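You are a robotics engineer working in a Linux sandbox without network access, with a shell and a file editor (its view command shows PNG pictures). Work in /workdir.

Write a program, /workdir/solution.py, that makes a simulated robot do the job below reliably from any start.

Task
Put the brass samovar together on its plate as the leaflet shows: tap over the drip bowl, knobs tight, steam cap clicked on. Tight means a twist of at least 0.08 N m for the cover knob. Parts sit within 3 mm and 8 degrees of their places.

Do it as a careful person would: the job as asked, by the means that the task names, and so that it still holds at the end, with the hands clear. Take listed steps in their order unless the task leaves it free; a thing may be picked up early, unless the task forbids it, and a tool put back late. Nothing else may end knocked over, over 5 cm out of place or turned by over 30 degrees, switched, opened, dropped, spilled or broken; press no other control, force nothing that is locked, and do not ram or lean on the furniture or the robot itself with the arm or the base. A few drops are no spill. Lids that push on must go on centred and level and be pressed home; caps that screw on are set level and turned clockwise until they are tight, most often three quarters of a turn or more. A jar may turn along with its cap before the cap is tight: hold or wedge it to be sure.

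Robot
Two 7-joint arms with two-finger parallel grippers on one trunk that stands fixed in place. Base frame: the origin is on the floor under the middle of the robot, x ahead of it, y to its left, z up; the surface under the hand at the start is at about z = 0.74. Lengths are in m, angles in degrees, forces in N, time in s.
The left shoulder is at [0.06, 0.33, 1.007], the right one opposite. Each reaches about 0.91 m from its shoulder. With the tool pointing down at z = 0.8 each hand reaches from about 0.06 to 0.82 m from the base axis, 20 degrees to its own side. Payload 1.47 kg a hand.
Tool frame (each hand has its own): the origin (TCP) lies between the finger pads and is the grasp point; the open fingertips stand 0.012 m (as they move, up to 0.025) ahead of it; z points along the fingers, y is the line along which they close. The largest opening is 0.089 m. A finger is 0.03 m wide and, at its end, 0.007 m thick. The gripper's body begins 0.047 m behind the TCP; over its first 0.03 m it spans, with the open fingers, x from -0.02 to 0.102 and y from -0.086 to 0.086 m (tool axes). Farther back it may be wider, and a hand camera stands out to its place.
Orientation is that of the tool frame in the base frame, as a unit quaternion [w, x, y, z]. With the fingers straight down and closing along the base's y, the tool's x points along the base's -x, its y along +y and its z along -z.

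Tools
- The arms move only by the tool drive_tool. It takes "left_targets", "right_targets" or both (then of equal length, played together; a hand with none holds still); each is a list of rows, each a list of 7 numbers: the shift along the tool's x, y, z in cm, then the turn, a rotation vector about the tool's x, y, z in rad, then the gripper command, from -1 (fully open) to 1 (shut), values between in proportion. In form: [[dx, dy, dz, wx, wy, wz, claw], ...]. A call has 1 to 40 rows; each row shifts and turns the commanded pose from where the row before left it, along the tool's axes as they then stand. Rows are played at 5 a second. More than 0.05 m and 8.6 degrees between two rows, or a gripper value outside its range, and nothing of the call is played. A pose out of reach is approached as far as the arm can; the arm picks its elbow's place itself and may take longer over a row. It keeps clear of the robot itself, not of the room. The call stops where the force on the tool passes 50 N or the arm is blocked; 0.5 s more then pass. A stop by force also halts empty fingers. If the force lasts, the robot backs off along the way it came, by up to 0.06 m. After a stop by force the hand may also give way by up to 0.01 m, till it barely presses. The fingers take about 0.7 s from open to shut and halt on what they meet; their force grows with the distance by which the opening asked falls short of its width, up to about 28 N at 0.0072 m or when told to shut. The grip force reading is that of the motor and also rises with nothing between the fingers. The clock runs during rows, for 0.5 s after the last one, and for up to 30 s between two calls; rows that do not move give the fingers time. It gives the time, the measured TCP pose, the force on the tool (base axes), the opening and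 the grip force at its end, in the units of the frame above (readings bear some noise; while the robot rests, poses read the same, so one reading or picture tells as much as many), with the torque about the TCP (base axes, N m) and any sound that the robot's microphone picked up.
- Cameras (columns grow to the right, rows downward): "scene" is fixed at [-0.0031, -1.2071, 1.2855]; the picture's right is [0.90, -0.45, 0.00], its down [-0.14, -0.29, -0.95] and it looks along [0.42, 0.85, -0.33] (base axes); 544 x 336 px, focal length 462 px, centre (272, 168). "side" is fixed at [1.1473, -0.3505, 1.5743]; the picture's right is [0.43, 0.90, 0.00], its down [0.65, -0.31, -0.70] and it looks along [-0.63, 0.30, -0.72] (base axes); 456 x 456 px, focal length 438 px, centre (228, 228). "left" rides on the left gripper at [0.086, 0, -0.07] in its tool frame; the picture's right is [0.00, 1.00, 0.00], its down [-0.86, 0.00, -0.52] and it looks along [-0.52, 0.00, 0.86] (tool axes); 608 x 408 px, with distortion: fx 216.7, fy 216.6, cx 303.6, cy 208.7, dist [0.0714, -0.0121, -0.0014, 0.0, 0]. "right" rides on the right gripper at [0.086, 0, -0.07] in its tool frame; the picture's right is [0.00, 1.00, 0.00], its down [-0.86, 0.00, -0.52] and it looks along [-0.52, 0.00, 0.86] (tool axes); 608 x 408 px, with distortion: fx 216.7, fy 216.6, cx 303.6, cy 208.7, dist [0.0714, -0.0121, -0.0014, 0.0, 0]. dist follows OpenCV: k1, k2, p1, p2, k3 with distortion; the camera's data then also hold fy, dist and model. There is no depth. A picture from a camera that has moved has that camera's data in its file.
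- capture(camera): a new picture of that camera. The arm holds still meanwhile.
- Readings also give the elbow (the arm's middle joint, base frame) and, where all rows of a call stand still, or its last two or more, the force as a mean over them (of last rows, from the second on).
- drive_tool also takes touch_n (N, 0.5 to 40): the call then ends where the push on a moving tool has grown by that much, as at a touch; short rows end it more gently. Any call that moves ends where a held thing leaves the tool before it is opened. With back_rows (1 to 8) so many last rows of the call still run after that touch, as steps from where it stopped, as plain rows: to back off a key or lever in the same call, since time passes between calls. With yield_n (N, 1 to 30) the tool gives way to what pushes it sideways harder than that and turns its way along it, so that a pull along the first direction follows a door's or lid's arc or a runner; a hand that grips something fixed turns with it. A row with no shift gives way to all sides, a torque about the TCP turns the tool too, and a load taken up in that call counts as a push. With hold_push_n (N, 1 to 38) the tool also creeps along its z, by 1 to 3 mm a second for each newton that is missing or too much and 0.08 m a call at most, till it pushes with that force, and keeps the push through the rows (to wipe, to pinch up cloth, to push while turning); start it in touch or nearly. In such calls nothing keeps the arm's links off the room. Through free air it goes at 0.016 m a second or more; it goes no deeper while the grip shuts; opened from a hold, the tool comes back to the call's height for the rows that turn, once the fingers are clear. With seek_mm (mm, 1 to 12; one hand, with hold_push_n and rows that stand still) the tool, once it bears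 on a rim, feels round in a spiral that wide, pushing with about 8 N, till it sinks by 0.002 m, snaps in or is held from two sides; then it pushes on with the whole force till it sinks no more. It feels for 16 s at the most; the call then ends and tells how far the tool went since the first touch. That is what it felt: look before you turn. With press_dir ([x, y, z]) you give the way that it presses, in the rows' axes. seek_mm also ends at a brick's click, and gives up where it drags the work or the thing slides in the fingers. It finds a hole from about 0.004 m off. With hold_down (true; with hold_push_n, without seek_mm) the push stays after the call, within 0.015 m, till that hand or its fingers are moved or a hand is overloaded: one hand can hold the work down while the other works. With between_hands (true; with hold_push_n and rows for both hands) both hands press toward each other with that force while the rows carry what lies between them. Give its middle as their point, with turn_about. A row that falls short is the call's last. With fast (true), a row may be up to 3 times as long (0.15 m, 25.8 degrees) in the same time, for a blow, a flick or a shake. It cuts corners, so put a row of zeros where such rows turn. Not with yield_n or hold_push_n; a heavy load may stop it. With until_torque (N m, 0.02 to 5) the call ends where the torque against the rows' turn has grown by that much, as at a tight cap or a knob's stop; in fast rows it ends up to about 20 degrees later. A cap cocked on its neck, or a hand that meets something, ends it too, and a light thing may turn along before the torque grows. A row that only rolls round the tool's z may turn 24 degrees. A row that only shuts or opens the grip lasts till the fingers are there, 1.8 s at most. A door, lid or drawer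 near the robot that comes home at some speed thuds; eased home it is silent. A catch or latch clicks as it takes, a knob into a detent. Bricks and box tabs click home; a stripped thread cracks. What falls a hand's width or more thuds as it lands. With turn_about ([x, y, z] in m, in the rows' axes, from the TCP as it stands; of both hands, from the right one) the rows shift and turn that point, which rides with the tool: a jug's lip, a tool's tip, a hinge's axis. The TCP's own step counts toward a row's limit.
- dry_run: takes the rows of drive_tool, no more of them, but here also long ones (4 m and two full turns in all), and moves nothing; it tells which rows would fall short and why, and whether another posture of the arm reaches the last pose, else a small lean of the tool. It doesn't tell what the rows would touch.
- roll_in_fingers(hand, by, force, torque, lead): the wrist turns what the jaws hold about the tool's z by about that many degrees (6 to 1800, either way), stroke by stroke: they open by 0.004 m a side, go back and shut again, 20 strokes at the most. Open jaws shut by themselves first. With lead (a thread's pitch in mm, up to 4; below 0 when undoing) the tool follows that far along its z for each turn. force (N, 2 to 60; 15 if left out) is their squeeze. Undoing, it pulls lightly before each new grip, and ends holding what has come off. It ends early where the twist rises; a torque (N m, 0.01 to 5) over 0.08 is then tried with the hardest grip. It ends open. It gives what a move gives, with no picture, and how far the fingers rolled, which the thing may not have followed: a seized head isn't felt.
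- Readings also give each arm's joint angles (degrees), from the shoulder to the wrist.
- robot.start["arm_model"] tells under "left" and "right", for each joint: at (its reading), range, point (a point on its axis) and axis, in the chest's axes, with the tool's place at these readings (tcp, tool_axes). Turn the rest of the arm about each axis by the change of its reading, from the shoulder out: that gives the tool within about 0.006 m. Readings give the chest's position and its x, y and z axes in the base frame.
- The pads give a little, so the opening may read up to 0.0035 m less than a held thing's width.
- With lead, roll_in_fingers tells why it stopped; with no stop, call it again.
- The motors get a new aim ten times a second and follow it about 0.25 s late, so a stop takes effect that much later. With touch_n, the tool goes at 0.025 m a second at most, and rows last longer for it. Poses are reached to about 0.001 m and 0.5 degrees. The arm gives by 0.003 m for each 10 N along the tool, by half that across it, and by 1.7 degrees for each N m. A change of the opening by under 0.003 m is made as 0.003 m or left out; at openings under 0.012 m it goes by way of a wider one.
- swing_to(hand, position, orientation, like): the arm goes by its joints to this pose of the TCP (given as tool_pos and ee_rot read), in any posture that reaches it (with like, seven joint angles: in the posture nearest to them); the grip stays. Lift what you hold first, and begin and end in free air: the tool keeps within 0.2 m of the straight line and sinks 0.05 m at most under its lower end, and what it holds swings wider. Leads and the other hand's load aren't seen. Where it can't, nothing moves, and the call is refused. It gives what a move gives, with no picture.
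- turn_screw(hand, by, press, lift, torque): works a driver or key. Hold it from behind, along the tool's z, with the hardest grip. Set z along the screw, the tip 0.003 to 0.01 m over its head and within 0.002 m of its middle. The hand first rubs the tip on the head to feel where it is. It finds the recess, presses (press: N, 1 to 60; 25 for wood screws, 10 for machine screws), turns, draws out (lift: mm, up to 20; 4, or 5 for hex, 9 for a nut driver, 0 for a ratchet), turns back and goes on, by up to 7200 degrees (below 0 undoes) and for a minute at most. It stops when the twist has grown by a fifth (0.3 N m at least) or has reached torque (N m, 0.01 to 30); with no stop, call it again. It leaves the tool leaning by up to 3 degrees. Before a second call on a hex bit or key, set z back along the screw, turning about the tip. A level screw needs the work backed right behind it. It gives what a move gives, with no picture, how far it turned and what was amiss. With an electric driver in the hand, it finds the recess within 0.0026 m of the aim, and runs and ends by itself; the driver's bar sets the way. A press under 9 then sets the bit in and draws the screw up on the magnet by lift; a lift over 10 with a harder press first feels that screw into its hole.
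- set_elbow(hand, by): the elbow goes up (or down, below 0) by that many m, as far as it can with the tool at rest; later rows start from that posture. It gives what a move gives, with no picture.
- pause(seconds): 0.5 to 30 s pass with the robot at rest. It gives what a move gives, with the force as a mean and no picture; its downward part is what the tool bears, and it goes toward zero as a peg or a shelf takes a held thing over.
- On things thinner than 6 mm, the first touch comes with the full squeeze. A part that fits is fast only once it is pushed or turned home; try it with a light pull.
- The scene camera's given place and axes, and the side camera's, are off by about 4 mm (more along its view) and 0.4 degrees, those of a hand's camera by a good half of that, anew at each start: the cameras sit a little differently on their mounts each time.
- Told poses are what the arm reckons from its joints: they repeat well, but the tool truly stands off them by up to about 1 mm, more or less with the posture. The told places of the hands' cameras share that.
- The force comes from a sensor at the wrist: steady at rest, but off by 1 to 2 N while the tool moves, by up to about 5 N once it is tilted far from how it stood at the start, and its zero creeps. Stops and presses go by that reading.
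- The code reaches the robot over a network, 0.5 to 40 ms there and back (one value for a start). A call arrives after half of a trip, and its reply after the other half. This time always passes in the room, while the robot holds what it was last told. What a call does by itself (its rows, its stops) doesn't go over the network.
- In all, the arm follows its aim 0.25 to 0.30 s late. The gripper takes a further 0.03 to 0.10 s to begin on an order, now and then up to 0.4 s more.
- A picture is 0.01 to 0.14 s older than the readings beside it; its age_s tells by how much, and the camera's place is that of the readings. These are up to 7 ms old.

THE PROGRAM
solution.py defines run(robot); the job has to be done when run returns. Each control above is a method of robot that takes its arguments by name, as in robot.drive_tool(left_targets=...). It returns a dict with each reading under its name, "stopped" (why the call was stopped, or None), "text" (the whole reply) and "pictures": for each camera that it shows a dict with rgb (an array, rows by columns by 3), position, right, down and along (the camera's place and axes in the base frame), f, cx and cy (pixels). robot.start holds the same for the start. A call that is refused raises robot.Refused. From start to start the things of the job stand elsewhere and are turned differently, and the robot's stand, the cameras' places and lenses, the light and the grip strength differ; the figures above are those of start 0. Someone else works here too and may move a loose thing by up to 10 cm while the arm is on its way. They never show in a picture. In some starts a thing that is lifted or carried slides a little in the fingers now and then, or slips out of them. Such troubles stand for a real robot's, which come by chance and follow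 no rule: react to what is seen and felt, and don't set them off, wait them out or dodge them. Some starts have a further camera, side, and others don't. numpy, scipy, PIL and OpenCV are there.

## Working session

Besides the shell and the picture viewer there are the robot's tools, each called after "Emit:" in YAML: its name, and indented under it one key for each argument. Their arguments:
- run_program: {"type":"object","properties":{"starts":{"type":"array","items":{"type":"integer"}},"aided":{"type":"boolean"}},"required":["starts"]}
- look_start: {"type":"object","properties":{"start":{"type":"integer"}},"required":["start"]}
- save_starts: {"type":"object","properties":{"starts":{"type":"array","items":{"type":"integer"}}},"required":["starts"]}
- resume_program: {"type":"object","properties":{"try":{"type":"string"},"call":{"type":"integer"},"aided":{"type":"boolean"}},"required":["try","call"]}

Start 0 reads:
clock: 0.0
left_tool_pos: [0.4939, 0.0827, 1.0531]
left_ee_rot: [0.0, 0.001, 1.0, 0.0]
left_wrist_force: [0.0, 0.0, 0.0]
left_moment: [0.0, 0.0, 0.0]
left_finger_gap: 0.0889
left_grasp_force: 0.1
left_joint angles: [13.6, 4.1, 16.8, 98.2, -1.2, 78.0, -149.5]
left_elbow: [0.1249, 0.2988, 1.2962]
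right_tool_pos: [0.5178, -0.3334, 0.9896]
right_ee_rot: [0.0, 0.002, 1.0, 0.002]
right_wrist_force: [0.0, 0.0, 0.0]
right_moment: [0.0, 0.0, 0.0]
right_finger_gap: 0.0889
right_grasp_force: 0.1
right_joint angles: [-91.3, -28.8, 78.4, 115.1, 29.7, 73.6, 156.5]
right_elbow: [0.1141, -0.199, 1.2691]
chest position: [0.0, -0.0001, 1.0069]
chest axes: [[1.0, 0.0, 0.0], [0.0, 1.0, 0.0], [0.0, 0.0, 1.0]]
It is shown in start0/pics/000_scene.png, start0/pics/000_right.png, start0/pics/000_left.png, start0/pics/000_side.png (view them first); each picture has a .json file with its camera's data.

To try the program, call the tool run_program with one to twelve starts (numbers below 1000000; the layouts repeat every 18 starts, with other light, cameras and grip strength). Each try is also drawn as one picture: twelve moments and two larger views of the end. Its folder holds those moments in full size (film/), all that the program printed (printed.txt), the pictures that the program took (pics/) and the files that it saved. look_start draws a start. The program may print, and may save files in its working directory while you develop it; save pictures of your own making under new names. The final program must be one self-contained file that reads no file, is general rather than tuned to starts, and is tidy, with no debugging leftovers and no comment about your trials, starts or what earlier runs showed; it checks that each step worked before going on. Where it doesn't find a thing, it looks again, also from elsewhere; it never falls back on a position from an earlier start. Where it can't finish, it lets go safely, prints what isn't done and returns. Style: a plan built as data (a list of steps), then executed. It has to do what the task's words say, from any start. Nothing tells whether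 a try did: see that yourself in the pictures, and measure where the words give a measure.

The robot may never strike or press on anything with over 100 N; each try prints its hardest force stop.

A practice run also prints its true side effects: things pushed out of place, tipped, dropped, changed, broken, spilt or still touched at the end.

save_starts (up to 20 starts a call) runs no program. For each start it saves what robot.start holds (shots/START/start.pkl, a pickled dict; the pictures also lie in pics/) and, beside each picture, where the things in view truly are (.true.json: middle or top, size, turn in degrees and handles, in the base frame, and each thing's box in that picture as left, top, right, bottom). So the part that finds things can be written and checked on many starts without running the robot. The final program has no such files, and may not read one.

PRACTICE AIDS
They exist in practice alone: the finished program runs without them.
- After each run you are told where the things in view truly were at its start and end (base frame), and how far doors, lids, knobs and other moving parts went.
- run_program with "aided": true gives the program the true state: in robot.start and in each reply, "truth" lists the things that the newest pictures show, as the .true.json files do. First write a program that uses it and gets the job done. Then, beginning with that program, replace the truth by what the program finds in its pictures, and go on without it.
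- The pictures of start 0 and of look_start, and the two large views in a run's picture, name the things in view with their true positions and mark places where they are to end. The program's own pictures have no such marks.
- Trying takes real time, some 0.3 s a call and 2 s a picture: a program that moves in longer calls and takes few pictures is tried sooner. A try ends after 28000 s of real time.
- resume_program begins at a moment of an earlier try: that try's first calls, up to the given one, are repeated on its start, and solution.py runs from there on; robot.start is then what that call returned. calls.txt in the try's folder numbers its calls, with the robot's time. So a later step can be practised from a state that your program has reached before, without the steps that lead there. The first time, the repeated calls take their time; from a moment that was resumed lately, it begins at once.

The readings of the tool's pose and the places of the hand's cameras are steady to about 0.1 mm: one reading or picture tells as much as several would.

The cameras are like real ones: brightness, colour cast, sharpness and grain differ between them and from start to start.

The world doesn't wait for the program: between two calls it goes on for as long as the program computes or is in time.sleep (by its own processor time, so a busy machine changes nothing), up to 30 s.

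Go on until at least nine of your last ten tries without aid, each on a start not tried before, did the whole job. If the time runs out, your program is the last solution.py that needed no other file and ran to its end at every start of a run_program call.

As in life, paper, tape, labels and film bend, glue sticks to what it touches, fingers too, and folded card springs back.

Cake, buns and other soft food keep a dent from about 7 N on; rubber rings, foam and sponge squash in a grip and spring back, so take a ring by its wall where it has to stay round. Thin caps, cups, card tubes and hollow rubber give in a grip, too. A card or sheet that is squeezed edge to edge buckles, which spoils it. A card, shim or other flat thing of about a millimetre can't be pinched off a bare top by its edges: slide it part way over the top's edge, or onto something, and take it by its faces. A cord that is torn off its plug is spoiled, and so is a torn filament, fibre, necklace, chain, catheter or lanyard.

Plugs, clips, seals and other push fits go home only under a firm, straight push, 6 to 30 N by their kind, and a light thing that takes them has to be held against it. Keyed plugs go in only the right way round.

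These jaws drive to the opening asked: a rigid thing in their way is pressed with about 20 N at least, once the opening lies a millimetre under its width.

```bash
cd /workdir; ls -laR . | head -60; nproc; free -g; python3 -V; python3 -c "import numpy, scipy, cv2, PIL; print(numpy.__version__, scipy.__version__, cv2.__version__, PIL.__version__)"; pip list 2>/dev/null
```

```text
.:
total 16
drwxr-xr-x  4 agent agent 4096 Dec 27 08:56 .
drwxr-xr-x 22 root  root  4096 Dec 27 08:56 ..
drwxr-xr-x  2 agent agent 4096 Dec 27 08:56 pics
drwxr-xr-x  3 agent agent 4096 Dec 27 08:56 start0

./pics:
total 8
drwxr-xr-x 2 agent agent 4096 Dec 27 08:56 .
drwxr-xr-x 4 agent agent 4096 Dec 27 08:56 ..

./start0:
total 12
drwxr-xr-x 3 agent agent 4096 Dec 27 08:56 .
drwxr-xr-x 4 agent agent 4096 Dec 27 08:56 ..
drwxr-xr-x 2 agent agent 4096 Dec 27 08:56 pics

./start0/pics:
total 1444
drwxr-xr-x 2 agent agent   4096 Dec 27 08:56 .
drwxr-xr-x 3 agent agent   4096 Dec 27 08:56 ..
-rw-r--r-- 1 agent agent    272 Jan  1  1970 000_left.json
-rw-r--r-- 1 agent agent 388453 Jan  1  1970 000_left.png
-rw-r--r-- 1 agent agent    269 Jan  1  1970 000_right.json
-rw-r--r-- 1 agent agent 378171 Jan  1  1970 000_right.png
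-rw-r--r-- 1 agent agent    199 Jan  1  1970 000_scene.json
-rw-r--r-- 1 agent agent 333031 Jan  1  1970 000_scene.png
-rw-r--r-- 1 agent agent    198 Jan  1  1970 000_side.json
-rw-r--r-- 1 agent agent 345314 Jan  1  1970 000_side.png
2
               total        used        free      shared  buff/cache   available
Mem:               3           0           3           0           0           3
Swap:              0           0           0
Python 3.13.15
2.3.5 1.16.1 4.12.0 12.3.0
```

View /workdir/start0/pics/000_scene.png

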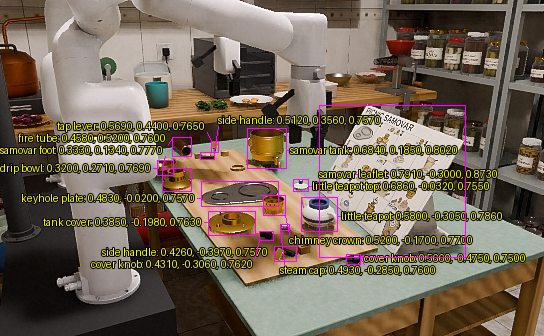

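View /workdir/start0/pics/000_right.png

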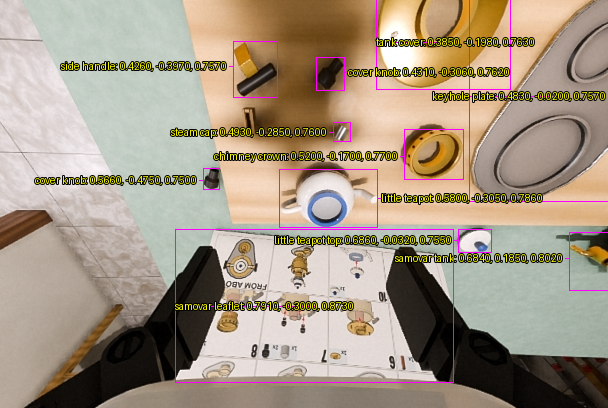

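View /workdir/start0/pics/000_left.png

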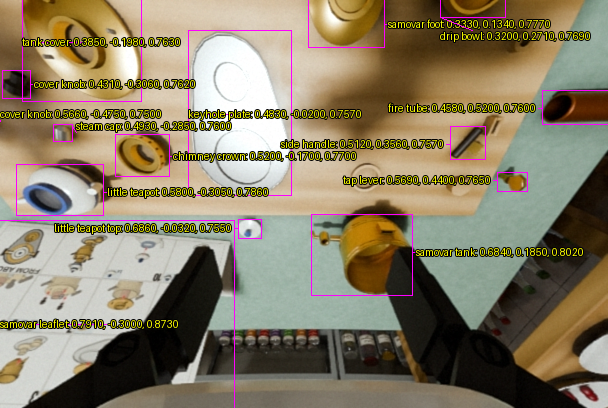

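View /workdir/start0/pics/000_side.png

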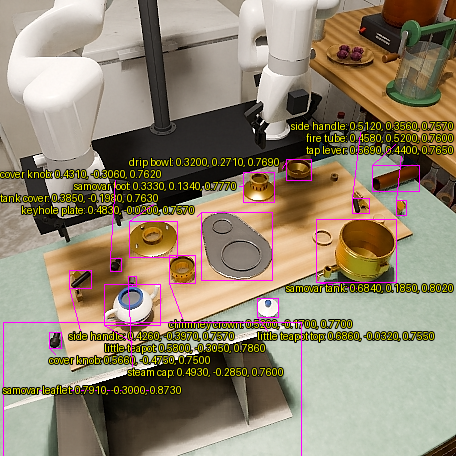

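Emit:
save_starts:
  starts: [0,1,2,3,4,5,6,7,8,9,10,11,12,13,14,15,16,17]

```text
shots/0: start.pkl, pics/000_scene.true.json, pics/000_right.true.json, pics/000_left.true.json, pics/000_side.true.json
shots/1: start.pkl, pics/000_scene.true.json, pics/000_right.true.json, pics/000_left.true.json, pics/000_side.true.json
shots/2: start.pkl, pics/000_scene.true.json, pics/000_right.true.json, pics/000_left.true.json, pics/000_side.true.json
shots/3: start.pkl, pics/000_scene.true.json, pics/000_right.true.json, pics/000_left.true.json, pics/000_side.true.json
shots/4: start.pkl, pics/000_scene.true.json, pics/000_right.true.json, pics/000_left.true.json, pics/000_side.true.json
shots/5: start.pkl, pics/000_scene.true.json, pics/000_right.true.json, pics/000_left.true.json, pics/000_side.true.json
shots/6: start.pkl, pics/000_scene.true.json, pics/000_right.true.json, pics/000_left.true.json, pics/000_side.true.json
shots/7: start.pkl, pics/000_scene.true.json, pics/000_right.true.json, pics/000_left.true.json, pics/000_side.true.json
shots/8: start.pkl, pics/000_scene.true.json, pics/000_right.true.json, pics/000_left.true.json, pics/000_side.true.json
shots/9: start.pkl, pics/000_scene.true.json, pics/000_right.true.json, pics/000_left.true.json, pics/000_side.true.json
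shots/10: start.pkl, pics/000_scene.true.json, pics/000_right.true.json, pics/000_left.true.json, pics/000_side.true.json
shots/11: start.pkl, pics/000_scene.true.json, pics/000_right.true.json, pics/000_left.true.json, pics/000_side.true.json
shots/12: start.pkl, pics/000_scene.true.json, pics/000_right.true.json, pics/000_left.true.json, pics/000_side.true.json
shots/13: start.pkl, pics/000_scene.true.json, pics/000_right.true.json, pics/000_left.true.json, pics/000_side.true.json
shots/14: start.pkl, pics/000_scene.true.json, pics/000_right.true.json, pics/000_left.true.json, pics/000_side.true.json
shots/15: start.pkl, pics/000_scene.true.json, pics/000_right.true.json, pics/000_left.true.json, pics/000_side.true.json
shots/16: start.pkl, pics/000_scene.true.json, pics/000_right.true.json, pics/000_left.true.json, pics/000_side.true.json
shots/17: start.pkl, pics/000_scene.true.json, pics/000_right.true.json, pics/000_left.true.json, pics/000_side.true.json
```

```bash
cd /workdir; cat start0/pics/*.json; echo; ls -R shots | head -40; cat shots/0/pics/*scene*.true.json
```

```text
{"position": [0.4083, 0.0837, 1.123], "right": [0.0011, 1.0, -0.0002], "down": [0.8563, -0.0008, 0.5164], "along": [0.5164, -0.0008, -0.8563], "f": 216.7, "cx": 303.6, "cy": 208.7, "fy": 216.6, "dist": [0.0714, -0.0121, -0.0014, 0.0, 0], "model": "radial", "age_s": 0.047}{"position": [0.4323, -0.333, 1.0597], "right": [0.0025, 1.0, 0.003], "down": [0.8559, -0.0037, 0.5171], "along": [0.5171, 0.0013, -0.8559], "f": 216.7, "cx": 303.6, "cy": 208.7, "fy": 216.6, "dist": [0.0714, -0.0121, -0.0014, 0.0, 0], "model": "radial", "age_s": 0.03}{"position": [-0.0031, -1.2071, 1.2855], "right": [0.8954, -0.4452, 0.0], "down": [-0.1447, -0.2911, -0.9457], "along": [0.421, 0.8468, -0.3251], "f": 461.6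, "cx": 272.0, "cy": 168.0, "age_s": 0.046}{"position": [1.1473, -0.3505, 1.5743], "right": [0.4306, 0.9025, 0.0], "down": [0.6484, -0.3094, -0.6956], "along": [-0.6278, 0.2996, -0.7184], "f": 437.5, "cx": 228.0, "cy": 228.0, "age_s": 0.041}
shots:
0
1
10
11
12
13
14
15
16
17
2
3
4
5
6
7
8
9

shots/0:
pics
start.pkl

shots/0/pics:
000_left.json
000_left.png
000_left.true.json
000_right.json
000_right.png
000_right.true.json
000_scene.json
000_scene.png
000_scene.true.json
000_side.json
000_side.png
000_side.true.json

shots/1:
pics
{"time_s": 0.0, "things": [{"name": "keyhole plate", "centre": [0.483, -0.02, 0.757], "size": [0.164, 0.235, 0.01], "yaw": -90.0, "tilt": 0, "foot_top_z": [0.752, 0.762], "box": [201, 181, 278, 206]}, {"name": "samovar foot", "centre": [0.333, 0.134, 0.777], "size": [0.09, 0.09, 0.05], "yaw": -172.0, "tilt": 0, "foot_top_z": [0.752, 0.802], "box": [162, 168, 191, 191]}, {"name": "drip bowl", "centre": [0.32, 0.271, 0.769], "size": [0.072, 0.072, 0.034], "yaw": -13.0, "tilt": 0, "foot_top_z": [0.752, 0.786], "box": [157, 160, 173, 175]}, {"name": "samovar tank", "centre": [0.684, 0.185, 0.802], "size": [0.142, 0.176, 0.125], "yaw": -3.0, "tilt": 0, "foot_top_z": [0.74, 0.865], "box": [247, 128, 286, 168]}, {"name": "tap lever", "centre": [0.569, 0.44, 0.765], "size": [0.03, 0.016, 0.05], "yaw": -173.0, "tilt": 0, "foot_top_z": [0.74, 0.79], "box": [211, 141, 218, 152]}, {"name": "fire tube", "centre": [0.458, 0.52, 0.76], "size": [0.04, 0.04, 0.14], "yaw": 0.0, "tilt": 90, "foot_top_z": [0.734, 0.786], "box": [172, 137, 191, 156]}, {"name": "tank cover", "centre": [0.385, -0.198, 0.763], "size": [0.122, 0.122, 0.023], "yaw": -73.0, "tilt": 0, "foot_top_z": [0.752, 0.775], "box": [208, 211, 255, 235]}, {"name": "side handle", "centre": [0.512, 0.356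, 0.757], "size": [0.03, 0.05, 0.034], "yaw": -117.0, "tilt": 43, "foot_top_z": [0.734, 0.78], "box": [200, 152, 214, 159]}, {"name": "side handle", "centre": [0.426, -0.397, 0.757], "size": [0.03, 0.05, 0.034], "yaw": 28.0, "tilt": 43, "foot_top_z": [0.734, 0.78], "box": [274, 246, 296, 261]}, {"name": "chimney crown", "centre": [0.52, -0.17, 0.77], "size": [0.06, 0.06, 0.036], "yaw": -90.0, "tilt": 0, "foot_top_z": [0.752, 0.788], "box": [263, 195, 285, 215]}, {"name": "little teapot", "centre": [0.58, -0.305, 0.786], "size": [0.135, 0.084, 0.068], "yaw": -80.0, "tilt": 0, "foot_top_z": [0.752, 0.82], "box": [301, 197, 337, 231]}, {"name": "little teapot top", "centre": [0.686, -0.032, 0.755], "size": [0.048, 0.048, 0.031], "yaw": -158.0, "tilt": 0, "foot_top_z": [0.74, 0.771], "box": [293, 179, 308, 191]}, {"name": "cover knob", "centre": [0.431, -0.306, 0.762], "size": [0.021, 0.021, 0.03], "yaw": 139.0, "tilt": 90, "foot_top_z": [0.752, 0.773], "box": [259, 231, 273, 240]}, {"name": "cover knob", "centre": [0.566, -0.475, 0.75], "size": [0.021, 0.021, 0.03], "yaw": -114.0, "tilt": 90, "foot_top_z": [0.738, 0.763], "box": [346, 254, 360, 264]}, {"name": "steam cap", "centre": [0.493, -0.285, 0.76], "size": [0.017, 0.017, 0.021], "yaw": 153.0, "tilt": 90, "foot_top_z": [0.752, 0.769], "box": [280, 224, 289, 230]}, {"name": "samovar leaflet", "centre": [0.791, -0.3, 0.873], "size": [0.42, 0.193, 0.265], "yaw": -98.0, "tilt": 0, "foot_top_z": [0.74, 1.005], "box": [319, 105, 465, 257]}]}
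```

```bash
cd /workdir; cat > show_true.py <<'E'
import json,sys,glob
for s in range(18):
    th={}
    for f in sorted(glob.glob(f'shots/{s}/pics/*.true.json')):
        for t in json.load(open(f))['things']:
            th[(t['name'],tuple(t['centre']))]=t
    print('start',s)
    for k,t in sorted(th.items()):
        print('   ',t['name'].ljust(18),t['centre'],t['size'],t['yaw'],t['tilt'],t['foot_top_z'],{a:b for a,b in t.items() if a not in('name','centre','size','yaw','tilt','foot_top_z','box')})
E
python3 show_true.py | head -150; python3 -c "
import pickle
d=pickle.load(open('shots/0/start.pkl','rb'))
for k,v in d.items():
    if k!='pictures': print(k,v)
for k,v in d['pictures'].items(): print(k,{a:b for a,b in v.items() if a!='rgb'})
"
```

```text
start 0
    chimney crown      [0.52, -0.17, 0.77] [0.06, 0.06, 0.036] -90.0 0 [0.752, 0.788] {}
    cover knob         [0.431, -0.306, 0.762] [0.021, 0.021, 0.03] 139.0 90 [0.752, 0.773] {}
    cover knob         [0.566, -0.475, 0.75] [0.021, 0.021, 0.03] -114.0 90 [0.738, 0.763] {}
    drip bowl          [0.32, 0.271, 0.769] [0.072, 0.072, 0.034] -13.0 0 [0.752, 0.786] {}
    fire tube          [0.458, 0.52, 0.76] [0.04, 0.04, 0.14] 0.0 90 [0.734, 0.786] {}
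    keyhole plate      [0.483, -0.02, 0.757] [0.164, 0.235, 0.01] -90.0 0 [0.752, 0.762] {}
    little teapot      [0.58, -0.305, 0.786] [0.135, 0.084, 0.068] -80.0 0 [0.752, 0.82] {}
    little teapot top  [0.686, -0.032, 0.755] [0.048, 0.048, 0.031] -158.0 0 [0.74, 0.771] {}
    samovar foot       [0.333, 0.134, 0.777] [0.09, 0.09, 0.05] -172.0 0 [0.752, 0.802] {}
    samovar leaflet    [0.791, -0.3, 0.873] [0.42, 0.193, 0.265] -98.0 0 [0.74, 1.005] {}
    samovar tank       [0.684, 0.185, 0.802] [0.142, 0.176, 0.125] -3.0 0 [0.74, 0.865] {}
    side handle        [0.426, -0.397, 0.757] [0.03, 0.05, 0.034] 28.0 43 [0.734, 0.78] {}
    side handle        [0.512, 0.356, 0.757] [0.03, 0.05, 0.034] -117.0 43 [0.734, 0.78] {}
    steam cap          [0.493, -0.285, 0.76] [0.017, 0.017, 0.021] 153.0 90 [0.752, 0.769] {}
    tank cover         [0.385, -0.198, 0.763] [0.122, 0.122, 0.023] -73.0 0 [0.752, 0.775] {}
    tap lever          [0.569, 0.44, 0.765] [0.03, 0.016, 0.05] -173.0 0 [0.74, 0.79] {}
start 1
    chimney crown      [0.57, -0.12, 0.77] [0.06, 0.06, 0.036] -90.0 0 [0.752, 0.788] {}
    cover knob         [0.46, -0.363, 0.763] [0.021, 0.021, 0.03] 0.0 90 [0.749, 0.776] {}
    cover knob         [0.529, -0.378, 0.762] [0.021, 0.021, 0.03] -130.0 90 [0.75, 0.775] {}
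    drip bowl          [0.349, 0.297, 0.765] [0.072, 0.072, 0.034] -36.0 31 [0.725, 0.806] {}
    fire tube          [0.613, 0.35, 0.822] [0.04, 0.04, 0.14] 51.0 0 [0.752, 0.892] {}
    keyhole plate      [0.533, 0.03, 0.757] [0.164, 0.235, 0.01] -90.0 0 [0.752, 0.762] {}
    little teapot      [0.627, -0.309, 0.786] [0.135, 0.084, 0.068] -96.0 0 [0.752, 0.82] {}
    little teapot top  [0.685, -0.159, 0.767] [0.048, 0.048, 0.031] 109.0 0 [0.752, 0.783] {}
    samovar foot       [0.51, 0.232, 0.777] [0.09, 0.09, 0.05] -130.0 0 [0.752, 0.802] {}
    samovar leaflet    [0.866, -0.217, 0.873] [0.42, 0.193, 0.265] -87.0 0 [0.74, 1.005] {}
    samovar tank       [0.75, 0.122, 0.802] [0.142, 0.176, 0.125] -9.0 0 [0.74, 0.865] {}
    side handle        [0.475, 0.437, 0.757] [0.03, 0.05, 0.034] -172.0 43 [0.734, 0.78] {}
    side handle        [0.477, -0.427, 0.754] [0.03, 0.05, 0.034] -39.0 160 [0.732, 0.775] {}
    steam cap          [0.539, -0.318, 0.76] [0.017, 0.017, 0.021] 166.0 90 [0.75, 0.77] {}
    tank cover         [0.445, -0.155, 0.763] [0.122, 0.122, 0.023] -90.0 0 [0.752, 0.775] {}
    tap lever          [0.64, 0.46, 0.777] [0.03, 0.016, 0.05] 173.0 0 [0.752, 0.802] {}
start 2
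    chimney crown      [0.67, -0.22, 0.77] [0.06, 0.06, 0.036] -90.0 0 [0.752, 0.788] {}
    cover knob         [0.548, -0.434, 0.763] [0.021, 0.021, 0.03] -80.0 90 [0.75, 0.775] {}
    cover knob         [0.566, -0.552, 0.75] [0.021, 0.021, 0.03] -130.0 90 [0.74, 0.761] {}
    drip bowl          [0.463, 0.212, 0.769] [0.072, 0.072, 0.034] 120.0 0 [0.752, 0.786] {}
    fire tube          [0.699, 0.33, 0.822] [0.04, 0.04, 0.14] 148.0 0 [0.752, 0.892] {}
    keyhole plate      [0.633, -0.07, 0.757] [0.164, 0.235, 0.01] -90.0 0 [0.752, 0.762] {}
    little teapot      [0.73, -0.355, 0.786] [0.135, 0.084, 0.068] -80.0 0 [0.752, 0.82] {}
    little teapot top  [0.76, -0.21, 0.767] [0.048, 0.048, 0.031] -90.0 0 [0.752, 0.783] {}
    samovar foot       [0.631, 0.156, 0.777] [0.09, 0.09, 0.05] -101.0 0 [0.752, 0.802] {}
    samovar parts board [0.63, -0.07, 0.756] [0.88, 0.34, 0.032] -90.0 0 [0.74, 0.772] {}
    samovar tank       [0.863, 0.149, 0.791] [0.142, 0.176, 0.125] 18.0 43 [0.676, 0.905] {}
    side handle        [0.61, 0.376, 0.75] [0.03, 0.05, 0.034] 72.0 64 [0.729, 0.771] {}
    side handle        [0.667, -0.484, 0.757] [0.03, 0.05, 0.034] -90.0 43 [0.734, 0.78] {}
    steam cap          [0.642, -0.41, 0.76] [0.017, 0.017, 0.021] 24.0 90 [0.75, 0.77] {}
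    tank cover         [0.529, -0.255, 0.763] [0.122, 0.122, 0.023] -94.0 0 [0.752, 0.775] {}
    tap lever          [0.579, 0.256, 0.777] [0.03, 0.016, 0.05] -17.0 0 [0.752, 0.802] {}
start 3
    chimney crown      [0.516, -0.047, 0.77] [0.06, 0.06, 0.036] 69.0 0 [0.752, 0.788] {}
    cover knob         [0.426, -0.336, 0.75] [0.021, 0.021, 0.03] 47.0 90 [0.74, 0.761] {}
    cover knob         [0.491, -0.346, 0.75] [0.021, 0.021, 0.03] -128.0 90 [0.74, 0.761] {}
    drip bowl          [0.313, 0.411, 0.769] [0.072, 0.072, 0.034] -4.0 0 [0.752, 0.786] {}
    fire tube          [0.508, 0.673, 0.759] [0.04, 0.04, 0.14] 179.0 90 [0.731, 0.788] {}
    keyhole plate      [0.483, 0.13, 0.757] [0.164, 0.235, 0.01] -90.0 0 [0.752, 0.762] {}
    little teapot      [0.555, -0.155, 0.786] [0.135, 0.084, 0.068] -173.0 0 [0.752, 0.82] {}
    little teapot top  [0.668, 0.121, 0.761] [0.048, 0.048, 0.031] -128.0 22 [0.734, 0.789] {}
    samovar foot       [0.347, 0.301, 0.777] [0.09, 0.09, 0.05] 116.0 0 [0.752, 0.802] {}
    samovar parts board [0.48, 0.13, 0.756] [0.88, 0.34, 0.032] -90.0 0 [0.74, 0.772] {}
    samovar tank       [0.64, 0.378, 0.814] [0.142, 0.176, 0.125] 130.0 0 [0.752, 0.877] {}
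    side handle        [0.374, 0.61, 0.745] [0.03, 0.05, 0.034] -65.0 43 [0.722, 0.768] {}
    side handle        [0.549, -0.285, 0.757] [0.03, 0.05, 0.034] -165.0 43 [0.734, 0.78] {}
    steam cap          [0.411, -0.232, 0.76] [0.017, 0.017, 0.021] 108.0 90 [0.752, 0.769] {}
    tank cover         [0.395, -0.055, 0.763] [0.122, 0.122, 0.023] -90.0 0 [0.752, 0.775] {}
    tap lever          [0.384, 0.469, 0.777] [0.03, 0.016, 0.05] -170.0 0 [0.752, 0.802] {}
start 4
    chimney crown      [0.668, -0.196, 0.77] [0.06, 0.06, 0.036] -90.0 0 [0.752, 0.788] {}
    cover knob         [0.522, -0.481, 0.763] [0.021, 0.021, 0.03] 22.0 90 [0.752, 0.773] {}
    cover knob         [0.745, -0.461, 0.763] [0.021, 0.021, 0.03] -80.0 90 [0.749, 0.776] {}
    drip bowl          [0.463, 0.246, 0.769] [0.072, 0.072, 0.034] 30.0 0 [0.752, 0.786] {}
    fire tube          [0.551, 0.394, 0.81] [0.04, 0.04, 0.14] -81.0 0 [0.74, 0.88] {}
    keyhole plate      [0.633, -0.07, 0.757] [0.164, 0.235, 0.01] -90.0 0 [0.752, 0.762] {}
    little teapot      [0.73, -0.355, 0.786] [0.135, 0.084, 0.068] -80.0 0 [0.752, 0.82] {}
    little teapot top  [0.783, -0.229, 0.767] [0.048, 0.048, 0.031] 162.0 0 [0.752, 0.783] {}
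    samovar foot       [0.622, 0.117, 0.777] [0.09, 0.09, 0.05] 77.0 0 [0.752, 0.802] {}
    samovar parts board [0.63, -0.07, 0.756] [0.88, 0.34, 0.032] -90.0 0 [0.74, 0.772] {}
    samovar tank       [0.801, 0.153, 0.802] [0.142, 0.176, 0.125] -80.0 0 [0.74, 0.865] {}
    side handle        [0.527, -0.361, 0.757] [0.03, 0.05, 0.034] -77.0 43 [0.734, 0.78] {}
    side handle        [0.63, 0.369, 0.75] [0.03, 0.05, 0.034] 78.0 64 [0.729, 0.771] {}
    steam cap          [0.627, -0.41, 0.76] [0.017, 0.017, 0.021] 36.0 90 [0.75, 0.77] {}
    tank cover         [0.545, -0.255, 0.763] [0.122, 0.122, 0.023] -90.0 0 [0.752, 0.775] {}
    tap lever          [0.698, 0.382, 0.765] [0.03, 0.016, 0.05] -148.0 0 [0.74, 0.79] {}
start 5
    chimney crown      [0.57, -0.12, 0.77] [0.06, 0.06, 0.036] -90.0 0 [0.752, 0.788] {}
    cover knob         [0.459, -0.444, 0.751] [0.021, 0.021, 0.03] -97.0 90 [0.739, 0.762] {}
    cover knob         [0.528, -0.439, 0.75] [0.021, 0.021, 0.03] -94.0 90 [0.74, 0.761] {}
    drip bowl          [0.376, 0.339, 0.769] [0.072, 0.072, 0.034] 86.0 0 [0.752, 0.786] {}
    fire tube          [0.554, 0.57, 0.76] [0.04, 0.04, 0.14] -180.0 90 [0.737, 0.783] {}
    keyhole plate      [0.533, 0.03, 0.757] [0.164, 0.235, 0.01] -90.0 0 [0.752, 0.762] {}
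    little teapot      [0.667, -0.281, 0.786] [0.135, 0.084, 0.068] 84.0 0 [0.752, 0.82] {}
    little teapot top  [0.695, 0.105, 0.767] [0.048, 0.048, 0.031] -87.0 0 [0.752, 0.783] {}
    samovar foot       [0.383, 0.2, 0.777] [0.09, 0.09, 0.05] 169.0 0 [0.752, 0.802] {}
    samovar parts board [0.53, 0.03, 0.756] [0.88, 0.34, 0.032] -90.0 0 [0.74, 0.772] {}
    samovar tank       [0.658, 0.26, 0.814] [0.142, 0.176, 0.125] -131.0 0 [0.752, 0.877] {}
    side handle        [0.531, -0.191, 0.757] [0.03, 0.05, 0.034] 176.0 43 [0.734, 0.78] {}
    side handle        [0.634, 0.413, 0.769] [0.03, 0.05, 0.034] -164.0 0 [0.752, 0.786] {}
    steam cap          [0.413, -0.372, 0.76] [0.017, 0.017, 0.021] 1.0 90 [0.75, 0.77] {}
    tank cover         [0.445, -0.155, 0.763] [0.122, 0.122, 0.023] -90.0 0 [0.752, 0.775] {}
    tap lever          [0.583, 0.421, 0.777] [0.03, 0.016, 0.05] 79.0 0 [0.752, 0.802] {}
start 6
    chimney crown      [0.47, -0.07, 0.77] [0.06, 0.06, 0.036] -90.0 0 [0.752, 0.788] {}
    cover knob         [0.29, -0.382, 0.75] [0.021, 0.021, 0.03] -103.0 90 [0.74, 0.761] {}
    cover knob         [0.374, -0.347, 0.763] [0.021, 0.021, 0.03] -58.0 90 [0.752, 0.773] {}
    drip bowl          [0.287, 0.388, 0.769] [0.072, 0.072, 0.034] -23.0 0 [0.752, 0.786] {}
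    fire tube          [0.438, 0.552, 0.81] [0.04, 0.04, 0.14] 0.0 0 [0.74, 0.88] {}
    keyhole plate      [0.433, 0.08, 0.757] [0.164, 0.235, 0.01] -90.0 0 [0.752, 0.762] {}
    little teapot      [0.52, -0.2, 0.786] [0.135, 0.084, 0.068] -39.0 0 [0.752, 0.82] {}
    little teapot top  [0.56, -0.06, 0.767] [0.048, 0.048, 0.031] -90.0 0 [0.752, 0.783] {}
    samovar foot       [0.322, 0.254, 0.777] [0.09, 0.09, 0.05] -60.0 0 [0.752, 0.802] {}
    samovar parts board [0.43, 0.08, 0.756] [0.88, 0.34, 0.032] -90.0 0 [0.74, 0.772] {}
    samovar tank       [0.631, 0.317, 0.803] [0.142, 0.176, 0.125] 168.0 1 [0.738, 0.867] {}
    side handle        [0.383, -0.294, 0.757] [0.03, 0.05, 0.034] -177.0 43 [0.734, 0.78] {}
    side handle        [0.385, 0.514, 0.757] [0.03, 0.05, 0.034] -13.0 43 [0.734, 0.78] {}
    steam cap          [0.449, -0.403, 0.748] [0.017, 0.017, 0.021] -166.0 90 [0.74, 0.757] {}
    tank cover         [0.313, -0.096, 0.763] [0.122, 0.122, 0.023] -17.0 0 [0.752, 0.775] {}
    tap lever          [0.476, 0.462, 0.777] [0.03, 0.016, 0.05] -24.0 0 [0.752, 0.802] {}
start 7
    chimney crown      [0.569, -0.236, 0.77] [0.06, 0.06, 0.036] -93.0 0 [0.752, 0.788] {}
    cover knob         [0.463, -0.49, 0.763] [0.021, 0.021, 0.03] 90.0 90 [0.748, 0.777] {}
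    cover knob         [0.503, -0.539, 0.75] [0.021, 0.021, 0.03] 10.0 90 [0.74, 0.761] {}
    drip bowl          [0.415, 0.233, 0.769] [0.072, 0.072, 0.034] 44.0 0 [0.752, 0.786] {}
    fire tube          [0.591, 0.316, 0.822] [0.04, 0.04, 0.14] -26.0 0 [0.752, 0.892] {}
    keyhole plate      [0.533, -0.07, 0.757] [0.164, 0.235, 0.01] -90.0 0 [0.752, 0.762] {}
    little teapot      [0.638, -0.499, 0.786] [0.135, 0.084, 0.068] -180.0 0 [0.752, 0.82] {}
    little teapot top  [0.687, -0.195, 0.767] [0.048, 0.048, 0.031] -170.0 0 [0.752, 0.783] {}
    samovar foot       [0.366, 0.082, 0.777] [0.09, 0.09, 0.05] -98.0 0 [0.752, 0.802] {}
    samovar parts board [0.53, -0.07, 0.756] [0.88, 0.34, 0.032] -90.0 0 [0.74, 0.772] {}
    samovar tank       [0.739, 0.16, 0.802] [0.142, 0.176, 0.125] -55.0 0 [0.74, 0.865] {}
    side handle        [0.497, 0.352, 0.757] [0.03, 0.05, 0.034] 15.0 43 [0.734, 0.78] {}
    side handle        [0.681, -0.365, 0.757] [0.03, 0.05, 0.034] 126.0 43 [0.734, 0.78] {}
    steam cap          [0.507, -0.448, 0.76] [0.017, 0.017, 0.021] 169.0 90 [0.75, 0.77] {}
    tank cover         [0.386, -0.266, 0.763] [0.122, 0.122, 0.023] -175.0 0 [0.752, 0.775] {}
    tap lever          [0.429, 0.393, 0.765] [0.03, 0.016, 0.05] -54.0 0 [0.74, 0.79] {}
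start 8
    chimney crown      [0.618, -0.154, 0.77] [0.06, 0.06, 0.036] 149.0 0 [0.752, 0.788] {}
    cover knob         [0.594, -0.227, 0.762] [0.021, 0.021, 0.03] 15.0 90 [0.752, 0.773] {}
    cover knob         [0.698, -0.235, 0.762] [0.021, 0.021, 0.03] 144.0 90 [0.752, 0.773] {}
    drip bowl          [0.47, 0.305, 0.769] [0.072, 0.072, 0.034] -90.0 0 [0.752, 0.786] {}
    fire tube          [0.629, 0.553, 0.76] [0.04, 0.04, 0.14] 0.0 90 [0.737, 0.783] {}
    keyhole plate      [0.583, 0.03, 0.757] [0.164, 0.235, 0.01] -90.0 0 [0.752, 0.762] {}
    little teapot      [0.653, -0.36, 0.786] [0.135, 0.084, 0.068] 143.0 0 [0.752, 0.82] {}
    little teapot top  [0.801, 0.065, 0.755] [0.048, 0.048, 0.031] -108.0 0 [0.74, 0.771] {}
    samovar foot       [0.463, 0.181, 0.777] [0.09, 0.09, 0.05] 75.0 0 [0.752, 0.802] {}
    samovar parts board [0.58, 0.03, 0.756] [0.88, 0.34, 0.032] -90.0 0 [0.74, 0.772] {}
    samovar tank       [0.73, 0.242, 0.814] [0.142, 0.176, 0.125] -36.0 0 [0.752, 0.877] {}
    side handle        [0.475, -0.386, 0.757] [0.03, 0.05, 0.034] 62.0 43 [0.734, 0.78] {}
    side handle        [0.484, 0.458, 0.757] [0.03, 0.05, 0.034] 22.0 43 [0.734, 0.78] {}
stopped None
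text clock: 0.0
left_tool_pos: [0.4939, 0.0827, 1.0531]
left_ee_rot: [0.0, 0.001, 1.0, 0.0]
left_wrist_force: [0.0, 0.0, 0.0]
left_moment: [0.0, 0.0, 0.0]
left_finger_gap: 0.0889
left_grasp_force: 0.1
left_joint angles: [13.6, 4.1, 16.8, 98.2, -1.2, 78.0, -149.5]
left_elbow: [0.1249, 0.2988, 1.2962]
right_tool_pos: [0.5178, -0.3334, 0.9896]
right_ee_rot: [0.0, 0.002, 1.0, 0.002]
right_wrist_force: [0.0, 0.0, 0.0]
right_moment: [0.0, 0.0, 0.0]
right_finger_gap: 0.0889
right_grasp_force: 0.1
right_joint angles: [-91.3, -28.8, 78.4, 115.1, 29.7, 73.6, 156.5]
right_elbow: [0.1141, -0.199, 1.2691]
chest position: [0.0, -0.0001, 1.0069]
chest axes: [[1.0, 0.0, 0.0], [0.0, 1.0, 0.0], [0.0, 0.0, 1.0]]
clock 0.0
left_tool_pos [0.4939, 0.0827, 1.0531]
left_ee_rot [0.0, 0.001, 1.0, 0.0]
left_wrist_force [0.0, 0.0, 0.0]
left_moment [0.0, 0.0, 0.0]
left_finger_gap 0.0889
left_grasp_force 0.1
left_joint angles [13.6, 4.1, 16.8, 98.2, -1.2, 78.0, -149.5]
left_elbow [0.1249, 0.2988, 1.2962]
right_tool_pos [0.5178, -0.3334, 0.9896]
right_ee_rot [0.0, 0.002, 1.0, 0.002]
right_wrist_force [0.0, 0.0, 0.0]
right_moment [0.0, 0.0, 0.0]
right_finger_gap 0.0889
right_grasp_force 0.1
right_joint angles [-91.3, -28.8, 78.4, 115.1, 29.7, 73.6, 156.5]
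right_elbow [0.1141, -0.199, 1.2691]
chest position [0.0, -0.0001, 1.0069]
chest axes [[1.0, 0.0, 0.0], [0.0, 1.0, 0.0], [0.0, 0.0, 1.0]]
arm_model {'left': {'at': [13.58, 4.06, 16.8, 98.15, -1.17, 77.98, -149.51], 'range': [[-175.0, 175.0], [-116.0, 118.0], [-175.0, 175.0], [-3.0, 181.0], [-175.0, 175.0], [-95.0, 178.0], [-175.0, 175.0]], 'point': [[0.06, 0.33, 0.0], [0.06, 0.33, 0.0], [0.0802, 0.3251, 0.2923], [0.1253, 0.2986, 0.2887], [0.4285, 0.1213, 0.293], [0.4285, 0.1213, 0.293], [0.4938, 0.0827, 0.196]], 'axis': [[0.0, 0.0, -1.0], [0.2348, 0.972, 0.0], [-0.0689, 0.0166, -0.9975], [0.5049, 0.8629, -0.0205], [-0.8419, 0.4976, 0.2086], [0.5087, 0.8609, -0.0006], [0.0006, 0.0003, 1.0]], 'slides': [False, False, False, False, False, False, False], 'tcp': [0.4937, 0.0826, 0.0462], 'tool_axes': [[-1.0, 0.0015, 0.0006], [0.0015, 1.0, -0.0003], [-0.0006, -0.0003, -1.0]]}, 'right': {'at': [-91.31, -28.82, 78.38, 115.09, 29.68, 73.58, 156.5], 'range': [[-175.0, 175.0], [-116.0, 118.0], [-175.0, 175.0], [-3.0, 181.0], [-175.0, 175.0], [-95.0, 178.0], [-175.0, 175.0]], 'point': [[0.06, -0.33, 0.0], [0.06, -0.33, 0.0], [0.0632, -0.1888, 0.2567], [0.1144, -0.1992, 0.2618], [0.4481, -0.3036, 0.2293], [0.4481, -0.3036, 0.2293], [0.5178, -0.3338, 0.1323]], 'axis': [[0.0, 0.0, 1.0], [0.9997, -0.0229, 0.0], [0.011, 0.482, 0.8761], [0.221, 0.8533, -0.4722], [0.8785, -0.3845, -0.2836], [0.4017, 0.9158, 0.0029], [0.0003, 0.0031, -1.0]], 'slides': [False, False, False, False, False, False, False], 'tcp': [0.5178, -0.3334, -0.0175], 'tool_axes': [[-1.0, 0.0032, -0.0003], [0.0032, 1.0, 0.0031], [0.0003, 0.0031, -1.0]]}}
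scene {'position': array([-0.0031, -1.2071,  1.2855]), 'right': array([ 0.8954, -0.4452,  0.    ]), 'down': array([-0.1447, -0.2911, -0.9457]), 'along': array([ 0.421 ,  0.8468, -0.3251]), 'f': 461.6, 'cx': 272.0, 'cy': 168.0, 'age_s': 0.046}
right {'position': array([ 0.4323, -0.333 ,  1.0597]), 'right': array([0.0025, 1.    , 0.003 ]), 'down': array([ 0.8559, -0.0037,  0.5171]), 'along': array([ 0.5171,  0.0013, -0.8559]), 'f': 216.7, 'cx': 303.6, 'cy': 208.7, 'fy': 216.6, 'dist': array([ 0.0714, -0.0121, -0.0014,  0.    ,  0.    ]), 'model': 'radial', 'age_s': 0.03}
left {'position': array([0.4083, 0.0837, 1.123 ]), 'right': array([ 1.1e-03,  1.0e+00, -2.0e-04]), 'down': array([ 8.563e-01, -8.000e-04,  5.164e-01]), 'along': array([ 5.164e-01, -8.000e-04, -8.563e-01]), 'f': 216.7, 'cx': 303.6, 'cy': 208.7, 'fy': 216.6, 'dist': array([ 0.0714, -0.0121, -0.0014,  0.    ,  0.    ]), 'model': 'radial', 'age_s': 0.047}
side {'position': array([ 1.1473, -0.3505,  1.5743]), 'right': array([0.4306, 0.9025, 0.    ]), 'down': array([ 0.6484, -0.3094, -0.6956]), 'along': array([-0.6278,  0.2996, -0.7184]), 'f': 437.5, 'cx': 228.0, 'cy': 228.0, 'age_s': 0.041}Traceback (most recent call last):
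  File "/workdir/show_true.py", line 9, in <module>
    print('   ',t['name'].ljust(18),t['centre'],t['size'],t['yaw'],t['tilt'],t['foot_top_z'],{a:b for a,b in t.items() if a not in('name','centre','size','yaw','tilt','foot_top_z','box')})
    ~~~~~^^^^^^^^^^^^^^^^^^^^^^^^^^^^^^^^^^^^^^^^^^^^^^^^^^^^^^^^^^^^^^^^^^^^^^^^^^^^^^^^^^^^^^^^^^^^^^^^^^^^^^^^^^^^^^^^^^^^^^^^^^^^^^^^^^^^^^^^^^^^^^^^^^^^^^^^^^^^^^^^^^^^^^^^^^^^^^^^^^^
BrokenPipeError: [Errno 32] Broken pipe
```

```bash
cd /workdir; mkdir -p v; python3 -c "
from PIL import Image
for c in ['scene','side','left','right']:
    im=Image.open(f'shots/0/pics/000_{c}.png'); im.resize((im.width*3,im.height*3),Image.LANCZOS).save(f'v/s0_{c}.png')
"
```

```text
(no output)
```

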